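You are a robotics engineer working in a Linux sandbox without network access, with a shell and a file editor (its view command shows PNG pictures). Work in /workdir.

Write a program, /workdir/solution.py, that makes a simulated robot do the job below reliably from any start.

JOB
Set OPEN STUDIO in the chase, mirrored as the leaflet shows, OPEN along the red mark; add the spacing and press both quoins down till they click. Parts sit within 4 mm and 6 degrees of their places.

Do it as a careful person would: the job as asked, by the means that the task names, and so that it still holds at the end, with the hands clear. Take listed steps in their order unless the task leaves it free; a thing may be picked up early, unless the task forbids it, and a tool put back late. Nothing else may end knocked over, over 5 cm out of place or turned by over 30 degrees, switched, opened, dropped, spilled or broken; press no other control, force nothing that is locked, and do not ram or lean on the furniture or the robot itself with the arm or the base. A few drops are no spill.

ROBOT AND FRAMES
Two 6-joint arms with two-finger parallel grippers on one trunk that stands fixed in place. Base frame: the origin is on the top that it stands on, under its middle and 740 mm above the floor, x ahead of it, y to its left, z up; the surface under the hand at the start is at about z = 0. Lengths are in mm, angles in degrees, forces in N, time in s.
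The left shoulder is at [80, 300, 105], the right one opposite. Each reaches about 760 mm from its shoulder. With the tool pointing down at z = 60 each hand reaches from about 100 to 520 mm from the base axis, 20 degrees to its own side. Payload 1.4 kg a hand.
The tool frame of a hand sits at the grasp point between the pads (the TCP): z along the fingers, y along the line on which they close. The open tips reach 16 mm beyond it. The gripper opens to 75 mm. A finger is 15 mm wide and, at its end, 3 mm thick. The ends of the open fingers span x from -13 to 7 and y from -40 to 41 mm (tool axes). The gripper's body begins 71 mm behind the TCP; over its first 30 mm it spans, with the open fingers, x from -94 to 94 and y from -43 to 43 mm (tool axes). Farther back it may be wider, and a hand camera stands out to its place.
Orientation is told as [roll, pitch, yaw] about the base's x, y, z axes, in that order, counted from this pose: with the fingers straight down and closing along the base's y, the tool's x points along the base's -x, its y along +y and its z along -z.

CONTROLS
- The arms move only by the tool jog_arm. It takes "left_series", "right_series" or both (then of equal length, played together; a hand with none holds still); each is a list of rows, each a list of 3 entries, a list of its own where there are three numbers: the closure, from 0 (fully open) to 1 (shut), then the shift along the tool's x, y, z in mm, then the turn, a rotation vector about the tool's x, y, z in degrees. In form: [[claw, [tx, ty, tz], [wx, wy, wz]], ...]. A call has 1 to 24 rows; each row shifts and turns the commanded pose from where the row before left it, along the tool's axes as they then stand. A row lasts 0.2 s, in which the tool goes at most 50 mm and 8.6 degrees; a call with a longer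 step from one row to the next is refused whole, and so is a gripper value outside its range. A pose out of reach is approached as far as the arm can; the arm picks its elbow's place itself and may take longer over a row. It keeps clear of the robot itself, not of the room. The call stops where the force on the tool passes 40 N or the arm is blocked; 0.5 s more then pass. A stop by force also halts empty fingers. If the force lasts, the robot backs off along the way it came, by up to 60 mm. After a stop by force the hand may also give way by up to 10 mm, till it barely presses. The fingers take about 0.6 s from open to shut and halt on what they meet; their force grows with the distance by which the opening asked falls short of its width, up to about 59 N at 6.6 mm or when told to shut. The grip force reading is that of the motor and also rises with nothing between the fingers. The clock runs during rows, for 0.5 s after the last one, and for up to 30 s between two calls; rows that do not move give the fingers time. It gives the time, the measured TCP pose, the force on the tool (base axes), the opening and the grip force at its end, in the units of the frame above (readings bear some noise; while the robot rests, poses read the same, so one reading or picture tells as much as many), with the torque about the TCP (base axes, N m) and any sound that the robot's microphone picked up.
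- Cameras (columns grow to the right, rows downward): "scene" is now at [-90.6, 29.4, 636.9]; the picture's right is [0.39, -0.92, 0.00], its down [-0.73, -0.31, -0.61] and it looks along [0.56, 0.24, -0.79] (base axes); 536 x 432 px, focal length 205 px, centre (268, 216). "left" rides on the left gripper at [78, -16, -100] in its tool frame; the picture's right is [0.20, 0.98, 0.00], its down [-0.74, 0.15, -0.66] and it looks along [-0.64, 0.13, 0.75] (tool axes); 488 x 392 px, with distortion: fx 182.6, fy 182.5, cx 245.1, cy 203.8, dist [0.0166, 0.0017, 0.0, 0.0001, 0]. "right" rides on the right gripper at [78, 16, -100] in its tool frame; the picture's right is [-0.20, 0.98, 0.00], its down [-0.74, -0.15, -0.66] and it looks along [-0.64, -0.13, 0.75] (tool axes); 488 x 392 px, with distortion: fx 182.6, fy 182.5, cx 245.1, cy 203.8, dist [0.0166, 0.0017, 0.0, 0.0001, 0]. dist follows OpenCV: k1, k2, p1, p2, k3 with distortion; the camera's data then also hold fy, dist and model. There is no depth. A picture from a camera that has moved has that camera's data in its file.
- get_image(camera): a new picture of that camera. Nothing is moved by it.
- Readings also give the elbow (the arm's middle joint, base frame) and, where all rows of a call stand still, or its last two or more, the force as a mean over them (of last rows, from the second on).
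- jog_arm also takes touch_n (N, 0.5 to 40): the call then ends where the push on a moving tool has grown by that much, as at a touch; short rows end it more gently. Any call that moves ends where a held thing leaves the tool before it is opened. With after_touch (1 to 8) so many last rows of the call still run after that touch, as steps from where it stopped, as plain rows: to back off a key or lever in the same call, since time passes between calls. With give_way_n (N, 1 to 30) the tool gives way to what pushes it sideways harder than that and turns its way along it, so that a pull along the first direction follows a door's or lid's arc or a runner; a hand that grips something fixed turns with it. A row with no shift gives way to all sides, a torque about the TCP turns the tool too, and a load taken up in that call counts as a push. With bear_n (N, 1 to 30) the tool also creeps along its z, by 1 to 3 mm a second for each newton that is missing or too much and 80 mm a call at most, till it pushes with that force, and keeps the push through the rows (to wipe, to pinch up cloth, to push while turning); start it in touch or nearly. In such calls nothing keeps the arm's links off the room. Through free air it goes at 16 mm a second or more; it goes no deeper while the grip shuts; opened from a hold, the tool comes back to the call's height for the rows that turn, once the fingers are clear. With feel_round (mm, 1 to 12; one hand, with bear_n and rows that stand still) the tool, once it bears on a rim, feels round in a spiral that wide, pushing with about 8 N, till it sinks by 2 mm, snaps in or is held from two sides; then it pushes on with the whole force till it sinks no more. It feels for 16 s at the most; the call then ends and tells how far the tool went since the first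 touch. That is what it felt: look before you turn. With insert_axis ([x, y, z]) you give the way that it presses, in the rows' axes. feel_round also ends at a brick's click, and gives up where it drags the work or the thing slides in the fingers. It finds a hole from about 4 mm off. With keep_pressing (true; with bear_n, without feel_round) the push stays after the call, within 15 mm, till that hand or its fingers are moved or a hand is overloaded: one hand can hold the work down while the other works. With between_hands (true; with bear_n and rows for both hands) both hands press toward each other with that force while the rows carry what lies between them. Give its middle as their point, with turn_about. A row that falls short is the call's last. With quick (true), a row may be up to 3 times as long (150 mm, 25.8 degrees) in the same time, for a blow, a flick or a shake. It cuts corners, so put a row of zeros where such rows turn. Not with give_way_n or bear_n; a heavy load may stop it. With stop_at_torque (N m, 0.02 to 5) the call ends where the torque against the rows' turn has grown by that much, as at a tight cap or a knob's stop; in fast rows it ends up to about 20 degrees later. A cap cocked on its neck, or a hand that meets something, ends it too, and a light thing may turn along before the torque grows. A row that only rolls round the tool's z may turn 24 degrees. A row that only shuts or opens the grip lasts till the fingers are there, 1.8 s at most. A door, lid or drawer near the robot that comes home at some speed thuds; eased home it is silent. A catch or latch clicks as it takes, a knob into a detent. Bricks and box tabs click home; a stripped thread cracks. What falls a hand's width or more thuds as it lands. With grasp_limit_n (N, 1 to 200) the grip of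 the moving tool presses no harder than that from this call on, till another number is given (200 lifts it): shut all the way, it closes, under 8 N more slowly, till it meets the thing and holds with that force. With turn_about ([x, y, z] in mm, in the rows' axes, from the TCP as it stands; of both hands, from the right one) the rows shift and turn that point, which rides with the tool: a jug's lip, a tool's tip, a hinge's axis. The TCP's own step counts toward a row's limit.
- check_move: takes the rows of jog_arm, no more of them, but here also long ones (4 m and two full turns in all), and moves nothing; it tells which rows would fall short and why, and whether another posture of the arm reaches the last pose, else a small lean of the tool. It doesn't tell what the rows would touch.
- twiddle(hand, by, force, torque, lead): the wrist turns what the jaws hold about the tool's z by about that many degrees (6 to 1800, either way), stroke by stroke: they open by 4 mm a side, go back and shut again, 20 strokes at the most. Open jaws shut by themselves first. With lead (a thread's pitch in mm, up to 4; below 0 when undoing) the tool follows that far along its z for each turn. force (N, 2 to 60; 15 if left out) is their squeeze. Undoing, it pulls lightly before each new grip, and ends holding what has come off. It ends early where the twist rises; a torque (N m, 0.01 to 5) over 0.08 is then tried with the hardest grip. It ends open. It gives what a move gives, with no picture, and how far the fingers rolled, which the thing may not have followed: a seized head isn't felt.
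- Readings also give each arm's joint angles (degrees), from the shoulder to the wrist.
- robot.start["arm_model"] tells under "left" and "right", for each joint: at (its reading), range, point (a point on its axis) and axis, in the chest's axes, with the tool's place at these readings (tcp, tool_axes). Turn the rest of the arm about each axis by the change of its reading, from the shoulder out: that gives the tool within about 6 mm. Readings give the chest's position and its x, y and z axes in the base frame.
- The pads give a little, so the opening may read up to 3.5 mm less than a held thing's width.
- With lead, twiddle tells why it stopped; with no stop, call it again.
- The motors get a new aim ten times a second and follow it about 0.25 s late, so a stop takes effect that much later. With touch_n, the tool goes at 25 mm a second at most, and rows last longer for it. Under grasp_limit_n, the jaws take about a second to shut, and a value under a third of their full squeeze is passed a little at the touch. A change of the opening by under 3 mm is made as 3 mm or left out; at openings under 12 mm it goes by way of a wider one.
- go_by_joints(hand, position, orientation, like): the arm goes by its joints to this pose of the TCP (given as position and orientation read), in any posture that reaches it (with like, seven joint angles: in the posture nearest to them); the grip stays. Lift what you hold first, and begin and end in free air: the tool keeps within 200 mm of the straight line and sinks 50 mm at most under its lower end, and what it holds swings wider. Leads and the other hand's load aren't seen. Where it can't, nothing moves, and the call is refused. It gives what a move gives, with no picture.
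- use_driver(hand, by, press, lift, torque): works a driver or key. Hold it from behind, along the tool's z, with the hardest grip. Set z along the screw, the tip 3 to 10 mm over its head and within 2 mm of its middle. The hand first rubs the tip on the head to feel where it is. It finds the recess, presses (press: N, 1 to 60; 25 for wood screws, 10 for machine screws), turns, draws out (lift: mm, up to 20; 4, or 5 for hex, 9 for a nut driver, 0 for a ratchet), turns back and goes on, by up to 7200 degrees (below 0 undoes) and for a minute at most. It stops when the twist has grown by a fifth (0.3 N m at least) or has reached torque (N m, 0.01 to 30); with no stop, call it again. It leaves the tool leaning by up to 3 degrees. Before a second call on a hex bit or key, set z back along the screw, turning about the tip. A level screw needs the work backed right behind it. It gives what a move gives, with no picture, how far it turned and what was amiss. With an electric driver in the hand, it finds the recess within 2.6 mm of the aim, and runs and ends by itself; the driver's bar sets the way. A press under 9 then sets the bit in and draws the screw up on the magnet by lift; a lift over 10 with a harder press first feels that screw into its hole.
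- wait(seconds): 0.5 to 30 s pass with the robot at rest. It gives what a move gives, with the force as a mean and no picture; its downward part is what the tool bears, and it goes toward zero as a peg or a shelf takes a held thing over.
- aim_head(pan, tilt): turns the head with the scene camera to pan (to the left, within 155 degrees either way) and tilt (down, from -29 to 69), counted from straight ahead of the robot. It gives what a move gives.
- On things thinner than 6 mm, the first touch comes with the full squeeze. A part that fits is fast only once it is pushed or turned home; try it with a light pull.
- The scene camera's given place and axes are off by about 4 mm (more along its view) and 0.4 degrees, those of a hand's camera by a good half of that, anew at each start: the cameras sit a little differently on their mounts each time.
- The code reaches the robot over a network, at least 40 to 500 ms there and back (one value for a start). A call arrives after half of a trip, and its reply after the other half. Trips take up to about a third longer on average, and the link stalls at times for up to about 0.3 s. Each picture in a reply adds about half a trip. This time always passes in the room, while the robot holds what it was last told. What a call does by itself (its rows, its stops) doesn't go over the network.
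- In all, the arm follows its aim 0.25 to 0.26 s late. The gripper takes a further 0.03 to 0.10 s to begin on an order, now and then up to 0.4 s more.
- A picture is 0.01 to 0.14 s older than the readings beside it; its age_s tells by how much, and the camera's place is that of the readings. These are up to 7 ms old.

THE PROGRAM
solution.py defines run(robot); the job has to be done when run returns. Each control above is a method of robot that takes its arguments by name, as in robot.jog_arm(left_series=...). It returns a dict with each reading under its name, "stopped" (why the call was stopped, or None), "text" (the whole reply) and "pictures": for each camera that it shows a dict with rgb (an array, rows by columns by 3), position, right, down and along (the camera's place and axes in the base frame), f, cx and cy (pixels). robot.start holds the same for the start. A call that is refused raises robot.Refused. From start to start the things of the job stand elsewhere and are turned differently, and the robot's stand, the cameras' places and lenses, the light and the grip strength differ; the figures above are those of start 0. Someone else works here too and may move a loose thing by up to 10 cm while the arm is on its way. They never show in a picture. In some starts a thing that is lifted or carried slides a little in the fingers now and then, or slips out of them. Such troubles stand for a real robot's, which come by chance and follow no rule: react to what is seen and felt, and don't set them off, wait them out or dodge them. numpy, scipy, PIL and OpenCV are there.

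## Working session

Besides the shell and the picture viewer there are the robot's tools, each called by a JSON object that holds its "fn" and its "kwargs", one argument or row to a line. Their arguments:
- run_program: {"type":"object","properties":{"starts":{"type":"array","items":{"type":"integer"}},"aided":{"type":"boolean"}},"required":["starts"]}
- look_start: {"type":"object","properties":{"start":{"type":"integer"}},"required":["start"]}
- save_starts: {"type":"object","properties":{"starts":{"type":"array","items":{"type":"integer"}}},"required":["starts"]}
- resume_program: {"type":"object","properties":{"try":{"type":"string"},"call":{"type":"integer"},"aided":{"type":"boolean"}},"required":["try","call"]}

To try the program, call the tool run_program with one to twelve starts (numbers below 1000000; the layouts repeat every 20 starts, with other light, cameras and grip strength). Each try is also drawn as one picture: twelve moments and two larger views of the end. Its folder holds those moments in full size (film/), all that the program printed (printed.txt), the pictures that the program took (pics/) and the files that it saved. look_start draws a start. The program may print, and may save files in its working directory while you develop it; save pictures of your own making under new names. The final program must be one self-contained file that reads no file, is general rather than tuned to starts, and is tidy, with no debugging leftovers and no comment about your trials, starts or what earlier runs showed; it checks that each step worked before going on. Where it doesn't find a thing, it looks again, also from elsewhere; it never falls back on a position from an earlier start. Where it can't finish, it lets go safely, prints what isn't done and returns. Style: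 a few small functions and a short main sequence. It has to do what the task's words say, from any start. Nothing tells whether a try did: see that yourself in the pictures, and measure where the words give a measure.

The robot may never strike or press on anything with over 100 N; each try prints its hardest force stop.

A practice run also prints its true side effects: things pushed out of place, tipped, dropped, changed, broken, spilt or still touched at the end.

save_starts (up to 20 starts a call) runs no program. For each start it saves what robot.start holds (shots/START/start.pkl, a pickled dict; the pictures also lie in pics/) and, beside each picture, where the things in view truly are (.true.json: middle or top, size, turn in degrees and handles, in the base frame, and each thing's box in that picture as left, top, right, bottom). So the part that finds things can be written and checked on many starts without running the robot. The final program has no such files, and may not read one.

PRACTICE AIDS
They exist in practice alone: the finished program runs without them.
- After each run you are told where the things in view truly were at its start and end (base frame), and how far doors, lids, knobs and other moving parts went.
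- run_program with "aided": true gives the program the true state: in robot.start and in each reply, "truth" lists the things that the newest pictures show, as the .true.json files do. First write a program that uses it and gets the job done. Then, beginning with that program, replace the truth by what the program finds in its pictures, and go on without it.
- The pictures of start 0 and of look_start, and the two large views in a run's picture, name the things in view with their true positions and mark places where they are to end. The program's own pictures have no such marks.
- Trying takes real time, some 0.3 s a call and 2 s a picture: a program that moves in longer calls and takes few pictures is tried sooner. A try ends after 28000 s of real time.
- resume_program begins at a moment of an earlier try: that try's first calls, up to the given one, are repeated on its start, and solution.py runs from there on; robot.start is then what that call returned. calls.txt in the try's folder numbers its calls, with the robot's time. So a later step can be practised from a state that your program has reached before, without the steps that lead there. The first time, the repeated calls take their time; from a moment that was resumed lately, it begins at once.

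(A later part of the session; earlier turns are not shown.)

```bash
cd /workdir; wc -l src/*.py dev/*.py; cat src/s1.py
```

```text
   256 src/s1.py
   283 src/s2.py
   313 src/s3.py
    77 src/s4.py
    62 src/s5.py
   105 src/s6.py
    89 src/s7.py
   252 src/s8.py
    48 dev/base.py
    11 dev/cam.py
    12 dev/data.py
    38 dev/e1.py
    50 dev/e2.py
    32 dev/e3.py
    10 dev/ed.py
   161 dev/eng.py
    14 dev/mont.py
    62 dev/off.py
    58 dev/parts.py
    75 dev/spy.py
    16 dev/x1.py
    16 dev/x2.py
    49 dev/x3.py
  2089 total
"""Sets OPEN STUDIO in the chase, adds the spacing and presses both quoins home.

The left arm does the work. Things are found by fitting models of them to the pictures, and
the same pictures calibrate the arm. Lengths are in mm, angles in degrees, poses are 4x4.
"""
import itertools
from collections import Counter
from contextlib import suppress

import cv2
import numpy as np
from numpy.lib.stride_tricks import sliding_window_view
from scipy.ndimage import gaussian_filter1d, map_coordinates
from scipy.optimize import minimize

cv2.setNumThreads(1)


class Trouble(Exception):
    """A step did not work."""


class NoWay(Trouble):
    """The hand can't get to a pose without touching something."""


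# ---------------------------------------------------------------- poses

X, Y, Z = range(3)
norm = np.linalg.norm


def shift(x=0, y=0, z=0):
    T = np.tile(np.eye(4), np.broadcast(x, y, z).shape + (1, 1))
    T[..., X, 3], T[..., Y, 3], T[..., Z, 3] = x, y, z
    return T


def spin(axis, degrees):
    a, i, j = np.radians(degrees), (axis + 1) % 3, (axis + 2) % 3
    T = np.tile(np.eye(4), np.shape(a) + (1, 1))
    T[..., i, i] = T[..., j, j] = np.cos(a)
    T[..., j, i], T[..., i, j] = np.sin(a), -np.sin(a)
    return T


def twist(d):
    """The pose that a shift d[:3] and a rotation vector d[3:] make."""
    T = shift(*d[:3])
    T[:3, :3] = cv2.Rodrigues(np.radians(np.array(d[3:], float)))[0]
    return T


def untwist(T):
    R = T[:3, :3]
    w = np.array([R[2, 1] - R[1, 2], R[0, 2] - R[2, 0], R[1, 0] - R[0, 1]]) / 2
    return np.r_[T[:3, 3], w * np.degrees(np.arctan2(norm(w), (R.trace() - 1) / 2)) / (norm(w) + 1e-12)]


def between(A, B):
    """B as seen from A."""
    return np.linalg.inv(A) @ B


def carry(T, points):
    return np.asarray(points, float) @ np.swapaxes(T[..., :3, :3], -1, -2) + (T[:3, 3] if T.ndim == 2 else T[..., None, :3, 3])


def adjoint(T):
    """Turns a small motion of a frame into that of T, which rides on the frame."""
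    R = T[:3, :3].T
    return np.block([[R, np.radians(R @ np.cross(np.eye(3), T[:3, 3]).T)], [np.zeros((3, 3)), R]])


def grid(*axes):
    return np.stack(np.meshgrid(*axes, indexing="ij"), -1).astype(float)


# ---------------------------------------------------------------- the left arm and its hand

SHOULDER, WRIST_TO_TCP = np.array([60, 300, 105]), np.array([44, 0, 166.3])
OFFSET, UPPER_ARM, FOREARM, WRIST, BEND = 20, 264, 252.2, 73.9, 13.76
JOINT_LOW, JOINT_HIGH = np.array([-140, -80, 22, -86, -84, -115]), np.array([140, 110, 165, 86, 84, 115])
DOWN = spin(Y, 180)
TIP, WIDEST = 16, 75
# A finger at several heights: z, the x of its back edge, its thickness. Its front lies at x = 6.5.
FINGER = np.array([(TIP, -7, 2.5), (10, -11, 3.3), (5, -14.5, 4.3), (-5, -22, 6), (-15, -29, 8.2), (-30, -39, 15),
                   (-52, -55, 23), (-70, -55, 24)])


def forward(q):
    q = np.moveaxis(q, -1, 0)
    return (shift(*SHOULDER) @ spin(Z, q[0]) @ shift(OFFSET) @ spin(Y, q[1]) @ shift(z=UPPER_ARM)
            @ spin(Y, q[2] - BEND) @ shift(z=FOREARM) @ spin(Y, q[3] + BEND) @ shift(z=WRIST)
            @ spin(X, q[4]) @ spin(Z, q[5]) @ shift(*WRIST_TO_TCP))


def backward(T):
    """The joint angles for a pose of the tool; out of reach the elbow comes out straight."""
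    x, y, z = np.moveaxis(T[..., :3, 3] - T[..., :3, :3] @ WRIST_TO_TCP - SHOULDER, -1, 0)
    azimuth = np.arctan2(y, x)
    M = spin(Z, -np.degrees(azimuth)) @ T
    pitch = np.arctan2(M[..., 0, 2], M[..., 2, 2]) % (2 * np.pi)
    r, z = np.hypot(x, y) - OFFSET - WRIST * np.sin(pitch), z - WRIST * np.cos(pitch)
    elbow = np.arccos(np.clip((r * r + z * z - UPPER_ARM ** 2 - FOREARM ** 2) / (2 * UPPER_ARM * FOREARM), -1, 1))
    shoulder = np.arctan2(r, z) - np.arctan2(FOREARM * np.sin(elbow), UPPER_ARM + FOREARM * np.cos(elbow))
    elbow = elbow + np.radians(BEND)
    return np.degrees(np.stack([azimuth, shoulder, elbow, pitch - shoulder - elbow, -np.arcsin(M[..., 1, 2]),
                                np.arctan2(M[..., 1, 0], M[..., 1, 1])], -1))


def read_pose(reply):
    roll, pitch, yaw = reply["left_orientation"]
    return shift(*reply["left_position"]) @ spin(Z, yaw) @ spin(Y, pitch) @ spin(X, roll) @ DOWN


def finger_points(opening, side):
    return np.array([(x, side * (opening / 2 + y), z) for z, back, thick in FINGER
                     for x in np.linspace(back, 6.5, 3) for y in (0, thick)])


class Calibration:
    """Where the tool truly is for given motor angles: joint offsets and small shifts of base and tool."""
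    MEAN = np.r_[np.zeros(10), -0.9, np.zeros(7)]
    SIGMA = np.r_[1, 1, 1.5, 4, 3, 3, 20, 8, 12, .4, .4, .1, 1.5, 1.5, 1.5, .3, .3, .3]

    def __init__(self, values=MEAN):
        self.values = values
        self.base, self.tool = twist(values[6:12]), twist(values[12:])

    def pose(self, q):
        return self.base @ forward(q + self.values[:6]) @ self.tool

    def joints(self, T):
        return backward(between(self.base, T) @ np.linalg.inv(self.tool)) - self.values[:6]

    def slack(self, T):
        """Degrees left to the nearest joint limit; below 0 where the pose is out of reach."""
        q = self.joints(T)
        return np.min([np.minimum(a - JOINT_LOW, JOINT_HIGH - a).min(-1) for a in (q, backward(T))], 0)


# ---------------------------------------------------------------- models of the things

# Colours of a face that looks up and of one that looks sideways in the shade.
PAINT = {"floor": [(175, 175, 178)] * 2, "steel": [(112, 113, 117), (52, 54, 57)], "red": [(185, 88, 83)] * 2,
         "board": [(120, 120, 120), (75, 75, 75)], "table": [(130, 105, 83)] * 2, "paper": [(200, 198, 180)] * 2,
         "wood": [(178, 148, 95), (115, 84, 48)], "ink": [(72, 69, 66), (45, 42, 38)],
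         "brass": [(200, 180, 100), (95, 70, 30)], "rib": [(140, 128, 80), (50, 40, 22)],
         "blank": [(132, 102, 82), (70, 54, 43)], "reglet": [(190, 178, 150), (115, 92, 64)],
         "blue": [(90, 128, 176), (28, 42, 68)]}
BOARD_TOP, FLOOR, WALL, INSIDE = 9, 4.6, 16, (85, 66)


def shades(paint):
    """The colours of an upward and a sideways face, with the latter in the shade and in the light."""
    top, side = np.array(PAINT[paint], "f")
    return np.r_[top, top], np.r_[side, .3 * side + .65 * top]


def rectangle(a, b, x=0, y=0):
    return [(x - a, y - b), (x + a, y - b), (x + a, y + b), (x - a, y + b)]


def arc(x, y, a, b, start, end, n=9, squareness=1):
    t = np.radians(np.linspace(start, end, n))
    u, v = (np.sign(w) * np.abs(w) ** squareness for w in (np.cos(t), np.sin(t)))
    return list(zip(x + a * u, y + b * v))


def edge_points(lines, step=2):
    """Rows of a point and a direction along straight lines."""
    rows = []
    for a, b in np.array(lines, float):
        n = max(1, round(norm(b - a) / step))
        rows += [np.r_[a + (b - a) * (i + .5) / n, (b - a) / norm(b - a)] for i in range(n)]
    return np.array(rows)


def ring(polygon, z):
    return [((*a, z), (*b, z)) for a, b in zip(polygon, polygon[1:] + polygon[:1])]


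class Shape:
    """Painted boxes, the edges worth looking for, and flat marks at one level."""

    def __init__(self, boxes, lines, marks=(), level=0, ink="ink", step=2):
        self.boxes = [(np.array(lo, float), np.array(hi, float), shades(paint)) for lo, hi, paint in boxes]
        self.edges = edge_points(lines + [line for mark in marks for line in ring(mark, level)], step)
        self.half = np.max([hi for _, hi, _ in self.boxes], 0)
        self.radius, self.level, self.ink, self.mask = norm(self.half) + 3, level, shades(ink), None
        if marks:
            self.half[Z] = max(self.half[Z], level)
            self.mask = np.zeros((self.half[[Y, X]] * 16).astype(int) + 3, np.uint8)
            cv2.fillPoly(self.mask, [((mark + self.half[:2]) * 8 + 1.5).astype(np.int32) for mark in map(np.array, marks)], 1)
        self.solids = [(lo, hi) for lo, hi, _ in self.boxes] if len(boxes) > 2 else [(-self.half, self.half)]


def block(size, paint, marks=(), relief=0, taper=(0, 0), step=2, ink="ink"):
    """A box about its middle, with marks standing out of its top and a foot narrowed by the taper."""
    a, b, c = np.array(size) / 2
    c0, c1, fa, fb = -c + 5 * any(taper), c - relief, a - taper[X], b - taper[Y]
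    boxes = [((-a, -b, c0), (a, b, c1), paint)] + any(taper) * [((-fa, -fb, -c), (fa, fb, c0), paint)]
    lines = ring(rectangle(fa, fb), -c) + ring(rectangle(a, b), c1) + [((*p, c0), (*p, c1)) for p in rectangle(a, b)]
    ends = [(p, q) for p, q in lines if p[X] == q[X]] * 2 * (40 < a < 100)
    return Shape(boxes, lines + ends, marks, c, ink, step)


def chase_shape(a=99, b=80):
    u, v = INSIDE
    walls = [((-a, -b, 0), (-u, b, WALL)), ((u, -b, 0), (a, b, WALL)), ((-a, -b, 0), (a, -v, WALL)), ((-a, v, 0), (a, b, WALL))]
    lines = ring(rectangle(u, v), FLOOR) + ring(rectangle(u + .3, v + .3), WALL) + ring(rectangle(a, b), WALL) + ring(rectangle(a, b), 0)
    return Shape([((-u, -v, 0), (u, v, FLOOR), "floor")] + [(*wall, "steel") for wall in walls], lines,
                 [rectangle(50, 4.8, 0, 73.8)], WALL + .2, "red", 3)


# Each letter's block width and its outlines as printed; on the block they are mirrored.
H, K = 18.7, 12.5
LETTERS = {
    "I": (13, [rectangle(3.2, H)]),
    "T": (25, [[(-10.5, H), (10.5, H), (10.5, K), (3.2, K), (3.2, -H), (-3.2, -H), (-3.2, K), (-10.5, K)]]),
    "E": (24, [[(-10, H), (10, H), (10, K), (-3.5, K), (-3.5, 3.2), (7, 3.2), (7, -3.2), (-3.5, -3.2), (-3.5, -K),
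                (10, -K), (10, -H), (-10, -H)]]),
    "N": (31, [[(-13.5, H), (-6.3, H), (7, -6), (7, H), (13.5, H), (13.5, -H), (6.3, -H), (-7, 6), (-7, -H), (-13.5, -H)]]),
    "O": (30, [arc(0, 0, 13, H, 0, 345, 24, .85), arc(0, 0, 6.7, K, 0, 340, 18, .85)]),
    "D": (28, [[(-12, -H), (-12, H)] + arc(-2, 0, 14, H, 90, -90, 13, .85),
               [(-5.5, -K), (-5.5, K)] + arc(-2, 0, 7.8, K, 90, -90, 11, .85)]),
    "P": (27, [[(-5, -4.6), (-5, -H), (-11.5, -H), (-11.5, H)] + arc(0, 7, 11.5, 11.7, 90, -90),
               [(-5, 1.6), (-5, K)] + arc(0, 7, 5.2, 5.5, 90, -90, 7)]),
    "U": (29, [[(-12.5, H)] + arc(0, -7, 12.5, 11.7, 180, 360) + [(12.5, H), (6, H)] + arc(0, -7, 6, 5.5, 360, 180, 7) + [(-6, H)]]),
    "S": (26, [arc(0, 8, 11, 10.7, 12, 250, 11) + arc(0, -8, 4.6, 4.5, 70, -168, 8) + arc(0, -8, 11, 10.7, -168, 70, 11)
               + arc(0, 8, 4.6, 4.5, 250, 12, 8)])}
RIBS = [rectangle(.5, 5.5, x) for x in (-10, -5, 0, 5, 10)]
SHAPES = {name: block((width, 42, 23), "wood", [[(-x, y) for x, y in line] for line in lines], 2.5)
          for name, (width, lines) in LETTERS.items()}
SHAPES.update({"blank": block((20, 42, 18), "blank"), "reglet": block((153, 13, 18), "reglet"),
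               "blue bar": block((153, 17, 18), "blue"),
               "long quoin": block((110, 16, 21), "brass", RIBS, .4, (0, 2), ink="rib"),
               "short quoin": block((85, 16, 21), "brass", RIBS, .4, (0, 2), ink="rib"),
               "chase": chase_shape(), "board": block((640, 272, BOARD_TOP), "board", step=8),
               "leaflet": block((420, 2, 297), "paper", step=10), "table": block((4000, 4000, 2), "table", step=4000)})


class Thing:
    def __init__(self, kind, T, gauged=False):
        self.kind, self.shape, self.T, self.gauged = kind, SHAPES[kind], T, gauged

    def at(self, T):
        return Thing(self.kind, T, self.gauged)

    @property
    def place(self):
        return self.T[:3, 3]


TABLE = Thing("table", shift(z=-1))
```

```bash
cd /workdir; cat src/s2.py
```

```text
# ---------------------------------------------------------------- fitting models to pictures

CHANNELS = np.array([[.45, .45, .45], [1, 0, -1], [-1, 2, -1]], "f").T
STEP, SPAN, GRAIN = .5, 5, .012
WINDOW = np.exp(-.5 * (np.arange(-SPAN, SPAN + 1) / 3.5) ** 2).astype("f")


def sample(image, uv, mode=cv2.INTER_LINEAR):
    shape = uv.shape[:-1] + image.shape[2:]
    if not uv.size:
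        return np.zeros(shape, image.dtype)
    uv = uv.astype("f").reshape(len(uv), -1, 2)
    return cv2.remap(image, uv[..., 0], uv[..., 1], mode).reshape(shape)


class View:
    """A picture and its camera's pose T; a hand's picture also knows the motor angles q."""

    def __init__(self, picture, T=None, q=None):
        if T is None:
            T = shift(*picture["position"])
            u, _, v = np.linalg.svd(np.array([picture["right"], picture["down"], picture["along"]]).T)
            T[:3, :3] = u @ v
        self.T, self.q, self.rgb = T, q, cv2.GaussianBlur(picture["rgb"].astype("f"), (0, 0), .5)
        self.focal = np.array([picture["f"], picture.get("fy", picture["f"])])
        self.centre, self.bend = np.array([picture["cx"], picture["cy"]]), picture.get("dist", (0, 0))
        self.colours = self.rgb @ CHANNELS
        self.free = np.pad(np.ones(np.array(self.rgb.shape[:2]) - 4, np.uint8), 2)

    def hide_hand(self, tool, opening):
        hand = np.zeros_like(self.free)
        for side in (-1, 1):
            uv = self.project(carry(tool, finger_points(opening, side)))[0]
            cv2.fillConvexPoly(hand, cv2.convexHull(uv.round().astype(np.int32)), 1)
        hand[int(self.project(carry(tool, [6.5, 0, -45]))[0][1]):] = 1
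        self.free &= 1 - cv2.dilate(hand, np.ones((5, 5), np.uint8))

    def hide(self, thing):
        uv = grid(*[np.arange(0, n, 4) + 1.5 for n in self.free.shape])[..., ::-1]
        clear = cast(self.T[:3, 3], self.rays(uv).reshape(-1, 3), [thing])[0].reshape(uv.shape[:2]) > 1e8
        self.free &= cv2.resize(cv2.erode(clear.astype(np.uint8), None), self.free.shape[::-1])

    def stretch(self, xy):
        r2 = np.minimum((xy * xy).sum(-1, keepdims=True), 9)
        return 1 + self.bend[0] * r2 + self.bend[1] * r2 * r2

    def project(self, points):
        P = (points - self.T[:3, 3]) @ self.T[:3, :3]
        xy = P[..., :2] / np.maximum(P[..., 2:], 1)
        return self.centre + self.focal * xy * self.stretch(xy), P[..., 2]

    def rays(self, uv):
        xy = seen = (uv - self.centre) / self.focal
        for _ in range(3):
            xy = seen / self.stretch(xy)
        return np.concatenate([xy, np.ones_like(xy[..., :1])], -1) @ self.T[:3, :3].T

    def shows(self, points):
        uv, depth = self.project(points)
        return (depth > 20) & (sample(self.free, uv, cv2.INTER_NEAREST) > 0)

    def merit(self, thing):
        """How large and how whole a thing appears."""
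        sight = self.T[:3, 3] - thing.place
        whole = self.shows(carry(thing.T, grid([-1, 0, 1], [-1, 0, 1], [1]).reshape(-1, 3) * thing.shape.half)).mean()
        return whole ** 3 * self.focal[0] * max(sight[Z], 0) / (sight @ sight)


def cast(eye, rays, things):
    """The depth met along each ray, and the colour in the shade and in the light."""
    depth, colour = np.full(len(rays), 1e9, "f"), np.zeros((len(rays), 6), "f")
    unit = rays / norm(rays, axis=1, keepdims=True)
    for thing in things:
        shape, middle, R = thing.shape, thing.place - eye, thing.T[:3, :3]
        gap = middle @ middle - shape.radius ** 2
        near = np.flatnonzero(unit @ middle > (np.sqrt(gap) if gap > 0 else -np.inf))
        if not len(near):
            continue
        start, way = -middle @ R, (R.T @ rays[near].T + 1e-9).astype("f")
        for lo, hi, (top, side) in shape.boxes:
            t0, t1 = ((corner - start).astype("f")[:, None] / way for corner in (lo, hi))
            entry = np.minimum(t0, t1)
            t = entry.max(0)
            hit = (t > 0) & (t < np.maximum(t0, t1).min(0)) & (t < depth[near])
            depth[near[hit]] = t[hit]
            colour[near[hit]] = (side + np.abs(R[Z, :, None]) * (top - side))[entry[:, hit].argmax(0)]
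        if shape.mask is not None and start[Z] > shape.level:
            t = (shape.level - start[Z]) / way[Z]
            cell = (start[:2] + (t * way[:2]).T + shape.half[:2]) * 8 + 1.5
            cell = np.clip(cell, 0, np.array(shape.mask.shape[::-1]) - 1).astype(int)
            hit = (shape.mask[cell[:, Y], cell[:, X]] > 0) & (t > 0) & (t < depth[near] + .01)
            depth[near[hit]], colour[near[hit]] = t[hit], shape.ink[1] + abs(R[Z, Z]) * (shape.ink[0] - shape.ink[1])
    return depth, colour.reshape(-1, 2, 3)


class Outline:
    """The edge points of a thing that a view shows, and the colour steps expected across them."""

    def __init__(self, view, thing, scene):
        self.view, self.thing, eye = view, thing, view.T[:3, 3]
        scene = [thing] + [other for other in scene if other is not thing]
        edges = thing.shape.edges[view.shows(carry(thing.T, thing.shape.edges[:, :3]))]
        rays = carry(thing.T, edges[:, :3]) - eye
        length = norm(rays, axis=1)
        self.edges = edges[cast(eye, rays / length[:, None], scene)[0] > length - 1]
        across = self.place(np.arange(-SPAN - 4, SPAN + 4) + .5)
        colours = cast(eye, view.rays(across).reshape(-1, 3), scene)[1].reshape(*across.shape[:2], 2, 3) @ CHANNELS
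        colours = gaussian_filter1d(colours, .95 / STEP, axis=1, mode="nearest")[:, 3:-3]
        self.steps = np.diff(colours, axis=1) / (colours[..., :1].mean(1, keepdims=True) + 25) / STEP
        self.power = np.einsum("ntlc,t->nl", self.steps ** 2, WINDOW)

    def place(self, offsets):
        """Pixels across each edge point; notes its weight and how it moves with the thing."""
        T = self.thing.T
        points = carry(T, self.edges[:, :3])
        uv = self.view.project(points)[0]
        flow = (self.view.project(points[:, None] + .1 * T[:3, :3].T)[0] - uv[:, None]) * 10
        along = np.einsum("nk,nkj->nj", self.edges[:, 3:], flow)
        size = norm(along, axis=1) + 1e-9
        normal = along[:, ::-1] * (1, -1) / size[:, None]
        moves = np.einsum("nkj,nj->nk", flow, normal)
        self.weight, self.moves = np.minimum(size, 1), np.c_[moves, np.radians(np.cross(self.edges[:, :3], moves))]
        return uv[:, None] + normal[:, None] * (offsets * STEP)[:, None]

    def likeness(self, reach):
        """How well the picture matches each edge point, at every shift across it up to reach pixels."""
        k = round(reach / STEP)
        across = self.place(np.arange(-SPAN - 1 - k, SPAN + 1 + k) + .5)
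        colours = sample(self.view.colours, across)
        light = sliding_window_view(colours[..., 0], 2 * SPAN + 2, axis=1).mean(-1) + 25
        steps = np.diff(colours, axis=1) / STEP
        windows = sliding_window_view(steps, 2 * SPAN + 1, axis=1)
        both = np.array([np.einsum("ndct,ntc->nd", windows, self.steps[:, :, i] * WINDOW[:, None]) for i in (0, 1)]) / light
        seen = sliding_window_view((steps ** 2).sum(2), 2 * SPAN + 1, axis=1) @ WINDOW / light ** 2
        free = sample(self.view.free, across[:, SPAN:-SPAN - 1], cv2.INTER_NEAREST)
        return (2 * both / (self.power.T[..., None] + seen + GRAIN)).max(0) * free, np.arange(-k, k + 1) * STEP

    def pull(self, scale):
        """Normal equations of the motion of the thing that lays its edges on the picture's."""
        likeness, offsets = self.likeness(2.5 * scale)
        votes = np.maximum(likeness, 0) ** 6 * np.exp(-.5 * (offsets / scale) ** 2) + 1e-9
        votes /= votes.sum(1, keepdims=True)
        miss, strength = votes @ offsets, np.maximum((votes * likeness).sum(1), 0)
        weight = self.weight * strength ** 2 / (scale ** 2 + (miss / .6) ** 2)
        return self.moves.T @ (self.moves * weight[:, None]), self.moves.T @ (weight * miss) * 1.2

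    def tally(self):
        """How much of the outline the picture confirms, and how much there is to confirm."""
        likeness = self.likeness(STEP)[0].max(1).clip(0)
        return np.array([likeness @ self.weight, (self.power / (self.power + GRAIN)).max(1) @ self.weight])


def fit(thing, views, scene, sigma, axes=np.eye(4), scales=(4, 3, 3, 2, 2, 1.5, 1, 1, 1)):
    """Moves a thing onto its edges, by about sigma (along and about the axes) at most; gives its score."""
    first, turn = thing.T, np.kron(np.eye(2), between(axes, thing.T)[:3, :3])
    prior = turn.T @ np.diag(1 / np.square(sigma)) @ turn
    for i, scale in enumerate(scales):
        if i % 3 == 0:
            outlines = [Outline(view, thing, scene) for view in views]
        pulls = [outline.pull(scale) for outline in outlines]
        thing.known = sum((H for H, _ in pulls), np.zeros((6, 6)))
        pull = sum(b for _, b in pulls) - prior @ untwist(between(first, thing.T))
        thing.T = thing.T @ twist(np.linalg.solve(thing.known + prior, pull))
    thing.confirmed, thing.expected = sum((outline.tally() for outline in outlines), np.array([0, 2.]))
    thing.score = thing.confirmed / thing.expected
    return thing.score


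def slopes(colours):
    """A plan view's colour gradients along both axes, strong ones levelled."""
    colours = cv2.GaussianBlur(colours, (0, 0), 1)
    x, y = (cv2.Sobel(colours, -1, i, 1 - i) / (colours[..., :1] + 25) for i in (0, 1))
    size = np.sqrt((x * x + y * y).sum(2, keepdims=True) + .3)
    return x / size, y / size


def search(view, guesses, reach, cell, ground):
    """Slides each guess up to reach over a plan view of the picture; gives them back, best first."""
    eye, middle = view.T[:3, 3], guesses[0].place + (0, 0, 10)
    k, m = int(reach / cell), int(max(guess.shape.radius for guess in guesses) / cell) + 8
    plan = middle + grid(*[np.arange(-k - m, k + m + 1) * cell] * 2, [0])[:, :, 0]
    shown = cv2.erode(view.shows(plan).astype("f"), np.ones((5, 5)))[..., None]
    seen = [s * shown for s in slopes(sample(view.colours, view.project(plan)[0]))]
    energy = sum(s * s for s in seen).sum(2)
    rays = plan[k:k + 2 * m + 1, k:k + 2 * m + 1] - eye
    found = []
    for guess in guesses:
        depth, colour = cast(eye, rays.reshape(-1, 3), [guess])
        colour[depth > 1e8] = PAINT[ground][0]
        body = cv2.dilate((depth < 1e8).reshape(rays.shape[:2]).astype(np.uint8), np.ones((5, 5)))
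        x, y, w, h = cv2.boundingRect(body)
        model = [s[y:y + h, x:x + w] for s in slopes(colour[:, 0].reshape(rays.shape) @ CHANNELS)]
        area = np.s_[y:y + h + 2 * k, x:x + w + 2 * k]
        both = sum(cv2.matchTemplate(s[area], t, cv2.TM_CCORR) for s, t in zip(seen, model))
        clutter = cv2.matchTemplate(energy[area], body[y:y + h, x:x + w].astype("f"), cv2.TM_CCORR)
        score = 2 * both / (sum((t * t).sum() for t in model) + clutter + 10)
        i, j = np.unravel_index(score.argmax(), score.shape)
        found.append(guess.at(shift((i - k) * cell, (j - k) * cell) @ guess.T))
        found[-1].score = score[i, j]
    return sorted(found, key=lambda thing: -thing.score)


def finger_mount(views, mount, opening):
    """The camera's pose in the tool frame, set right by the fingers' outline in the views."""
    slope = [norm(np.dstack([cv2.Sobel(view.rgb, -1, i, 1 - i) for i in (0, 1)]), axis=2) for view in views]
    outline = np.median([s / (s + 150) for s in slope], 0)
    ridge = [(6.5, thick, z) for z, _, thick in FINGER[1:-1]]
    lines = [((-8.2, 0, 14), (-38.1, 0, -28))] * 2 + [((-4, .5, 17.1), (3, .5, 17.1))] * 4 + list(zip(ridge, ridge[1:]))
    points = edge_points(lines)[:, :3] + (0, opening / 2, 0)
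    points, view, d = np.r_[points, points * (1, -1, 1)], views[0], np.zeros(3)
    for blur in (3, 1.5, .7):
        image = cv2.GaussianBlur(outline, (0, 0), blur)
        d = minimize(lambda d: -map_coordinates(image, view.project(carry(view.T @ np.linalg.inv(mount), points - d))[0].T[::-1], order=1).mean(),
                     d, method="Nelder-Mead", options={"initial_simplex": d + np.eye(4, 3) * blur, "xatol": .03}).x
    return shift(*d) @ mount


def swing_onto(view, things, scene, pivot):
    """Turns a badly known camera about a pivot till the things' outlines fall on the picture's."""
    outlines = [Outline(view, thing, scene) for thing in things]
    likeness = np.vstack([np.maximum(o.likeness(30)[0], 0) ** 2 * o.weight[:, None] for o in outlines])
    moves = np.vstack([-o.moves @ adjoint(between(pivot, o.thing.T))[:, 3:] for o in outlines])
    if len(moves):
        turns = grid(*[np.arange(-7.2, 7.3, .8)] * 3).reshape(-1, 3)
        columns = np.clip(np.round((turns @ moves.T + 30) / STEP), 0, likeness.shape[1] - 1).astype(int)
        score = cv2.dilate(likeness.astype("f"), np.ones((1, 11)))[np.arange(len(moves)), columns].sum(1)
        view.T = pivot @ twist(np.r_[0, 0, 0, turns[score.argmax()]]) @ between(pivot, view.T)


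def align(view, things, scene, sigma, scales):
    """Moves a camera, by about sigma at most, till the things' outlines fall on the picture's."""
    first, prior = view.T, np.diag(1 / np.square(sigma))
    for i, scale in enumerate(scales):
        if i % 3 == 0:
            outlines = [Outline(view, thing, scene) for thing in things]
        A, b = prior, -prior @ untwist(between(first, view.T))
        for outline in outlines:
            (H, pull), J = outline.pull(scale), -adjoint(between(view.T, outline.thing.T))
            A, b = A + J.T @ H @ J, b + J.T @ pull
        view.T = view.T @ twist(np.linalg.solve(A, b))


def sightings(views, things, scene, scales):
    """Each thing's pose in each camera that shows it well, and how exactly it is known."""
    for (i, view), (j, thing) in itertools.product(enumerate(views), enumerate(things)):
        if view.merit(thing) > .25 or thing.kind in ("chase", "board"):
            seen, others = thing.at(thing.T), [other for other in scene if other is not thing]
            if fit(seen, [view], others, (4, 4, 4, 2, 2, 2), scales=scales) > .35 and seen.expected > 25:
                blur = np.diag(np.square([.3] * 3 + [10 / thing.shape.radius] * 3))
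                yield i, j, between(view.T, seen.T), np.linalg.inv(3 * np.linalg.inv(seen.known + 1e-6 * np.eye(6)) + blur)


def calibrate(calibration, mount, views, things, scene, scales):
    """Adjusts the arm's calibration, the cameras and the things together to what the views show.

    Each thing is held to its pose `rest` by its `sigma`. The scene camera is views[0].
    """
    seen, n = list(sightings(views, things, scene, scales)), len(calibration.values)
    sigma = np.concatenate([calibration.SIGMA, [4, 4, 6, .4, .4, .4]] + [[.5] * 3 + [.12] * 3] * (len(views) - 1)
                           + [thing.sigma for thing in things])
    x, poses = np.zeros(len(sigma)), [thing.rest for thing in things]
    x[:n] = calibration.values - calibration.MEAN
    for step in range(10):
        arms = [Calibration(calibration.MEAN + x[:n] + d) for d in np.eye(n + 1, n, -1) * 1e-3]
        nudges = [twist(d) for d in x[n:].reshape(-1, 6)]
        hands = [[arm.pose(view.q) @ mount for arm in arms] for view in views[1:]]
        levers = [np.zeros((6, n))] + [np.array([untwist(between(Ts[0], T)) for T in Ts[1:]]).T * 1e3 for Ts in hands]
        for view, T, nudge in zip(views, [views[0].given] + [Ts[0] for Ts in hands], nudges):
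            view.T = T @ nudge
        for thing, T, nudge in zip(things, poses, nudges[len(views):]):
            thing.T = T @ nudge
        A, b = np.diag(1 / sigma ** 2), -x / sigma ** 2
        for i, j, T, known in seen:
            expected, J = between(views[i].T, things[j].T), np.zeros((6, len(x)))
            J[:, n + 6 * i:][:, :6], J[:, n + 6 * (len(views) + j):][:, :6] = -adjoint(expected), np.eye(6)
            J[:, :n] = -adjoint(expected) @ levers[i]
            miss = untwist(between(expected, T))
            weight = known / (1 + miss @ known @ miss / (12 + 5000 * .2 ** step))
            A, b = A + J.T @ weight @ J, b + J.T @ weight @ miss
        x = x + np.linalg.solve(A, b)
    return arms[0]
```

```bash
cd /workdir; cat src/s3.py
```

```text
# ---------------------------------------------------------------- what stands where

# The forme as the leaflet shows it: its parts in the order of setting, and their places in the chase.
FORME = [("blank", 75, 45), ("O", 50, 45), ("P", 21.5, 45), ("E", -4, 45), ("N", -31.5, 45), ("blank", -57, 45),
         ("reglet", 8.5, 17.5), ("S", 72, -10), ("T", 46.5, -10), ("U", 19.5, -10), ("D", -9, -10), ("I", -29.5, -10),
         ("O", -51, -10), ("blue bar", 8.5, -39.5), ("long quoin", 8.5, -57), ("short quoin", -76.5, 17.5)]
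LINES = [range(6), [6], range(7, 13), [13]]
QUOINS = ["long quoin", "short quoin"]
BARS = ["reglet", "blue bar"] + QUOINS
CELL, FAR = 4, 25
PLAN = grid(np.arange(-100, 850, CELL), np.arange(-350, 850, CELL), [0])[:, :, 0]
REACH = norm((PLAN - SHOULDER)[..., :2], axis=2)


def local(thing, points):
    return carry(np.linalg.inv(thing.T), points)


def beyond(thing, points):
    """How far points lie outside an upright thing's footprint; below 0 inside it."""
    return (np.abs(local(thing, points)[..., :2]) - thing.shape.half[:2]).max(-1)


def box_gap(points, lo, hi):
    out = np.maximum(lo - points, points - hi)
    return norm(np.maximum(out, 0), axis=-1) + np.minimum(out.max(-1), 0)


def box_points(lo, hi, step):
    """Points along the edges of a box."""
    points = grid(*[np.linspace(a, b, 2 + int((b - a) / step)) for a, b in zip(lo, hi)]).reshape(-1, 3)
    return points[((points == lo) | (points == hi)).sum(1) > 1]


def corners(thing):
    return carry(thing.T, grid(*[[-1, 1]] * 3).reshape(-1, 3) * thing.shape.half)


def covers(thing, margin):
    """The cells of the plan within a margin of a thing."""
    mask = np.zeros(PLAN.shape[:2], np.uint8)
    hull = cv2.convexHull(((corners(thing) - PLAN[0, 0])[:, [Y, X]] / CELL * 16).astype(np.int32))
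    cv2.fillConvexPoly(mask, hull, 1, shift=4)
    cv2.polylines(mask, [hull], True, 1, max(1, round(2 * margin / CELL)), shift=4)
    return mask > 0


def overlap(a, b):
    points = carry(between(b.T, a.T), grid(*[np.linspace(-.8, .8, 5)] * 3).reshape(-1, 3) * a.shape.half)
    return (np.abs(points) < b.shape.half).all(1).mean() > .15


def set_down(kind, x, y, turned, height):
    return Thing(kind, shift(x, y, height + np.abs(turned[Z, :3]) @ SHAPES[kind].half) @ turned)


def levelled(T):
    """The nearest way for a box to rest on one of its faces, and the angle to it."""
    up = T[:3, np.abs(T[Z, :3]).argmax()]
    up = up * np.sign(up[Z])
    angle, axis = np.degrees(np.arccos(min(up[Z], 1))), np.cross(up, (0, 0, 1))
    return twist(np.r_[0, 0, 0, axis * angle / (norm(axis) + 1e-12)]) @ shift(*-T[:3, 3]) @ T, angle


class Bench:
    """The furniture, the loose parts, and the parts that are set, by their number in the forme."""

    def __init__(self, robot):
        self.board = self.chase = self.leaflet = None
        self.loose, self.forme, self.clicked, self.heap = [], {}, set(), np.zeros(PLAN.shape[:2])
        right = np.linspace(SHOULDER * (1, -1, 1), robot.start["right_position"], 6)
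        self.posts = [(0, 0, 60, 90), (0, 0, 35, 700), (*SHOULDER[:2], 62, 400)] + [(x, y, 100, 420) for x, y, _ in right]

    def scene(self):
        return [*self.loose, *self.forme.values(), self.chase, self.board, TABLE]

    def missing(self):
        return Counter(kind for kind, _, _ in FORME) - Counter(thing.kind for thing in self.scene())

    def ground(self, points):
        """The height of the table, the board or the chase's floor under points."""
        inside = (np.abs(local(self.chase, points)[..., :2]) < INSIDE).all(-1)
        return np.where(inside, self.chase.place[Z] + FLOOR, BOARD_TOP * (beyond(self.board, points) < 0))

    def move_chase(self, T):
        for part in self.forme.values():
            part.T = T @ between(self.chase.T, part.T)
        self.chase.T = T

    def room(self, poses, points, but=None):
        """The gap, up to FAR, between any thing and points that ride on each of the poses."""
        if len(poses) > 500:
            return np.concatenate([self.room(some, points, but) for some in np.array_split(poses, 2)])
        P = carry(poses, points)
        cells = np.clip((P[..., :2] - PLAN[0, 0, :2]) / CELL + .5, 0, np.array(self.heap.shape) - 1).astype(int)
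        gaps = np.minimum(P[..., Z] - self.heap[cells[..., X], cells[..., Y]], FAR)
        for x, y, radius, height in self.posts:
            if (np.hypot(poses[:, X, 3] - x, poses[:, Y, 3] - y) < radius + 250).any():
                gaps = np.minimum(gaps, np.maximum(np.hypot(P[..., X] - x, P[..., Y] - y) - radius, P[..., Z] - height))
        gaps = np.minimum(gaps, box_gap(local(self.leaflet, P), (-216, -7, -160), (216, 60, 154)))
        things = [thing for thing in self.scene()[:-1] if thing is not but]
        low = P[..., Z] < max(corners(thing)[:, Z].max() for thing in things) + FAR
        P, low_gaps = P[low], gaps[low]
        for thing in things:
            near = np.flatnonzero(np.abs(P[:, X] - thing.place[X]) < thing.shape.radius + FAR)
            near = near[np.abs(P[near, Y] - thing.place[Y]) < thing.shape.radius + FAR]
            for lo, hi in thing.shape.solids:
                low_gaps[near] = np.minimum(low_gaps[near], box_gap(local(thing, P[near]), lo, hi))
        gaps[low] = low_gaps
        return gaps.min(-1)


# ---------------------------------------------------------------- finding the things in pictures

def best_views(thing, views, count=3):
    merits = np.array([view.merit(thing) for view in views])
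    return [views[i] for i in np.argsort(-merits)[:count] if merits[i] >= merits.max() / 4]


def fit_along(part, views, scene, sigma, axes):
    """Like fit, but gives a new part, and also tries a bar farther along its length, of which its long edges tell nothing."""
    steps = (0, -8, 8, -16, 16, -28, 28) if part.kind in BARS and abs(part.T[Z, X]) < .5 else (0,)
    tries = [part.at(part.T @ shift(step)) for step in steps]
    for moved in tries:
        fit(moved, views, [thing for thing in scene if thing is not part], sigma, axes)
    return max(tries, key=lambda moved: moved.confirmed - .4 * moved.expected - .1 * norm(moved.place - part.place))


def refit(part, views, bench):
    """Fits a loose part freely, then again as resting flat if it nearly does."""
    fit(part, views, bench.scene(), (6, 6, 2.5, 6, 6, 8))
    turned, angle = levelled(part.T)
    flat = set_down(part.kind, *part.place[:2], turned, bench.ground(part.place))
    part.flat = angle < (9 if part.kind not in BARS or abs(turned[Z, X]) > .5 else 3.5) and abs(flat.place[Z] - part.place[Z]) < 4
    if part.flat or np.ptp(bench.ground(corners(part))) == 0 and beyond(bench.chase, corners(part)).min() > 3:
        flat.flat = True
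        if fit(flat, views, bench.scene(), (3, 3, .1, .2, .2, 4), scales=(3, 2, 2, 1.5, 1, 1)) > part.score - .1 or part.flat:
            return flat
    return part


def worth(part):
    """How much speaks for a part: the outline that the pictures confirm, and resting as parts mostly do."""
    upright = abs(part.T[Z, Z]) > .7 if part.shape.mask is None else part.T[Z, Z] > .7
    return part.confirmed - part.expected * (.4 + .03 * (not upright) + .02 * (not part.flat))


def likeliest(options, views, bench):
    """The best of several fitted parts; those at the same place are judged by the same views, each view by itself."""
    best = max(options, key=worth)
    rivals, views = [part for part in options if overlap(part, best) and part.score > best.score - .2], best_views(best, views)
    for part in rivals:
        copies = [part.at(part.T) for _ in views]
        for copy, view in zip(copies, views):
            fit(copy, [view], bench.scene(), (2, 2, .3, .3, .3, 1), scales=(2, 1.5, 1))
        part.confirmed, part.expected = np.sum([(copy.confirmed, copy.expected) for copy in copies], 0)
        part.score = part.confirmed / part.expected
    return max(rivals, key=worth)


def faces(kind, upright):
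    axis, plain = X if kind in BARS else Y, SHAPES[kind].mask is None
    return [np.eye(4)] if upright else [spin(axis, 90)] + [spin(axis, -90), spin(axis, 180)] * (not plain) + [spin(X, 90)] * (kind not in BARS)


def guesses(kinds, spot, bench, upright):
    """The ways in which parts may stand, or else lie, at a spot; near the board's edge they may lean on it."""
    board = bench.board
    u, v, _ = local(board, spot)
    outward = (0, np.sign(u), 0) if abs(u) - board.shape.half[X] > abs(v) - board.shape.half[Y] else (-np.sign(v), 0, 0)
    lean = twist(np.r_[0, 0, 0, 22 * board.T[:3, :3] @ outward])
    for kind in kinds:
        yaws = range(0, 180, 5) if kind in BARS else range(0, 360 if kind in LETTERS else 180, 15)
        for face, yaw in itertools.product(faces(kind, upright), yaws):
            yield set_down(kind, *spot[:2], spin(Z, yaw) @ face, bench.ground(spot))
            if -12 < beyond(board, spot) < 32 and kind not in BARS:
                yield set_down(kind, *spot[:2], lean @ spin(Z, yaw) @ face, 0)


def sure(part):
    return part.score > .68 and part.kind in LETTERS and part.T[Z, Z] > .7


def identify(kinds, spot, views, bench):
    """The part of one of these kinds that best explains the pictures near a spot."""
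    paint, tried = "board" if bench.ground(spot) else "table", []
    for bars, upright in ((False, True), (True, True), (True, False), (False, False)):
        options, picked = list(guesses([kind for kind in kinds if (kind in BARS) == bars], spot, bench, upright)), []
        if options and not any(sure(part) and part.kind != "I" for part in tried):
            view = max(views, key=lambda view: sum(view.merit(option) for option in options[:36:9]))
            for option in search(view, options, *((65, 2.6) if bars else (22, 1.7)), paint)[:40]:
                if len(picked) < 4 and not any(p.kind == option.kind and norm(p.T[:3, :3] - option.T[:3, :3]) < .8 for p in picked):
                    picked.append(option)
            tried += [refit(option, best_views(option, views), bench) for option in picked]
    return likeliest(tried, views, bench)


def lookalikes(part, kinds):
    """The parts that would fill nearly the same space as this one."""
    axis, up = X if part.kind in BARS else Y, np.abs(part.T[Z, :3]).argmax()
    below = part.T[:3, up] * np.sign(-part.T[Z, up])
    for kind in kinds:
        marked = SHAPES[kind].mask is not None
        for roll, flip in itertools.product(range(0, 360 if marked else 180, 90), (0, 180)[:1 + (kind in LETTERS)]):
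            turn = spin(axis, roll) @ spin(Z, flip)
            change = np.abs(turn[:3, :3]) @ SHAPES[kind].half - part.shape.half
            if np.abs(change).max() < 6:
                yield Thing(kind, shift(*-below * change[up]) @ part.T @ turn)


def colour_map(views, bench):
    """Lightness, warmth and yellowness over the plan, as they stand out from their surroundings."""
    points = PLAN + np.multiply.outer(bench.ground(PLAN) + 11, (0, 0, 1))
    total, weights = 0, 1e-20
    for view in views:
        sight = view.T[:3, 3] - points
        sharp = view.shows(points) * (view.focal[0] * sight[..., Z] / (sight * sight).sum(-1))
        weight = (sharp * (sharp > .25))[..., None] ** 2
        total, weights = total + weight * (np.log(sample(view.rgb, view.project(points)[0]) + 8) @ CHANNELS), weights + weight
    seen = weights[..., 0] > 1e-9
    colours = total / weights
    colours = np.where(seen[..., None], colours - np.median(colours[seen], 0), 0) * (100, 150, 500)
    around = cv2.medianBlur(np.clip(colours + 128, 0, 255).astype(np.uint8), 31) - 128.
    return cv2.GaussianBlur((colours - around) / (100, 150, 500) * seen[..., None], (0, 0), 1.3)


def outline_map(kind, views, bench):
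    """Where over the plan the outline of a small plain part shows best, tile by tile."""
    clue = np.zeros(PLAN.shape[:2])
    for spot in PLAN[::20, ::20].reshape(-1, 3):
        options = [set_down(kind, *spot[:2], spin(Z, yaw), bench.ground(spot)) for yaw in range(0, 180, 20)]
        if beyond(bench.board, spot) < 220:
            for view in [view for view in best_views(options[0], views, 2) if view.merit(options[0]) > .2]:
                part = search(view, options, 50, 2, "board" if bench.ground(spot) else "table")[0]
                cells = covers(part, 0)
                clue[cells] = np.maximum(clue[cells], part.score / .15 - norm(PLAN[cells] - part.place, axis=1) / 100)
    return clue


def peaks(clue, found):
    """The spots of the plan where a clue is strongest, away from the parts found so far."""
    for _ in range(24):
        for part in found:
            clue[covers(part, 8)] = 0
        if clue.max() < 1:
            break
        spot = PLAN[np.unravel_index(clue.argmax(), clue.shape)]
        clue[norm(PLAN - spot, axis=2) < 18] = 0
        yield spot


def find_parts(views, bench):
    """Candidates for the missing parts, best first, from wherever their colours or outlines stand out."""
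    light, warm, yellow = np.moveaxis(colour_map(views, bench), -1, 0)
    free = (bench.heap < 5) & (REACH < 680) & (REACH > 90) & (norm(PLAN, axis=2) > 70) & (beyond(bench.board, PLAN) < 220)
    free &= ~covers(bench.leaflet, 8) & (covers(bench.chase, 8) <= bool(bench.forme))
    known, found = bench.scene()[:-3], []
    for part in known:
        free &= ~covers(part, 8)
    for group, clue in [(["blue bar"], -warm / .25), ([*LETTERS, *QUOINS, "reglet"], yellow / .06),
                        (["reglet", *QUOINS], light / .25), (["blank"], None)]:
        wanted = Counter({kind: count for kind, count in bench.missing().items() if kind in group})
        if wanted:
            for spot in peaks(free * (outline_map("blank", views, bench) if clue is None else clue), found):
                kinds = list(wanted - Counter(part.kind for part in found if part.score > .75 or sure(part)))
                if not kinds or sum(part.kind in group and part.score > .65 for part in found) >= wanted.total():
                    break
                part = identify(kinds, spot, views, bench)
                rivals = [other for other in known + found if overlap(part, other) or overlap(other, part)]
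                if part.score > .5 and not set(rivals) & set(known) and worth(part) > sum(map(worth, rivals)):
                    found[:] = [other for other in found if other not in rivals] + [part]
    return sorted(found, key=lambda part: -part.score - sure(part))


def find_chase(view, board, spot, reach):
    chase = search(view, [Thing("chase", shift(*spot[:2], BOARD_TOP) @ spin(Z, a)) for a in range(0, 360, 6)], reach, 5, "board")[0]
    fit(chase, [view], [board, TABLE], (10, 10, .5, 1, 1, 5))
    return chase


def find_board(view):
    """The board, with its y axis pointing away from the arm."""
    middle = view.T[:3, 3] - view.T[:3, Z] * view.T[Z, 3] / view.T[Z, Z]
    board = search(view, [set_down("board", *middle[:2], spin(Z, a), 0) for a in range(0, 180, 4)], 250, 8, "table")[0]
    fit(board, [view], [TABLE], (15, 15, .1, .1, .1, 5))
    return board.at(board.T @ spin(Z, 180 * (board.T[:3, Y] @ (board.place - SHOULDER) < 0)))


def find_leaflet(view, board):
    """The leaflet, which leans behind the board."""
    leaflet = Thing("leaflet", board.T @ shift(0, 260, 131) @ spin(X, -25.5))
    for reach in (150, 60, 30):
        middle = shift(*leaflet.place)
        leaflet = search(view, [leaflet.at(middle @ spin(Z, a) @ between(middle, leaflet.T)) for a in np.linspace(-.1, .1, 9) * reach], reach, 6, "table")[0]
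    fit(leaflet, [view], [board, TABLE], (15, 15, .1, .1, .1, 4))
    return leaflet


def find_heaps(view):
    """Heights over the plan for large yellow heaps such as a rag."""
    rgb = sample(view.rgb, view.project(PLAN + (0, 0, 8))[0])
    yellow = np.log(rgb + 8) @ CHANNELS[:, 2]
    yellow = (yellow - np.median(yellow)) * view.shows(PLAN)
    disc = lambda mm: cv2.getStructuringElement(cv2.MORPH_ELLIPSE, (mm // CELL | 1,) * 2)
    mask = (yellow > .24) | (yellow > .05) & (rgb[..., 0] > 245)
    mask = cv2.morphologyEx(mask.astype(np.uint8), cv2.MORPH_CLOSE, disc(12))
    core = cv2.erode(mask, disc(60)) & (cv2.blur(yellow.astype("f"), (15, 15)) > .24)
    mask = cv2.morphologyEx(mask & cv2.dilate(core, disc(170)), cv2.MORPH_OPEN, disc(36))
    for contour in cv2.findContours(mask, cv2.RETR_EXTERNAL, cv2.CHAIN_APPROX_SIMPLE)[0]:
        cv2.fillConvexPoly(mask, cv2.convexHull(contour), 1)
    return np.minimum(1.3 * CELL * cv2.distanceTransform(mask, cv2.DIST_L2, 3), 80)
```

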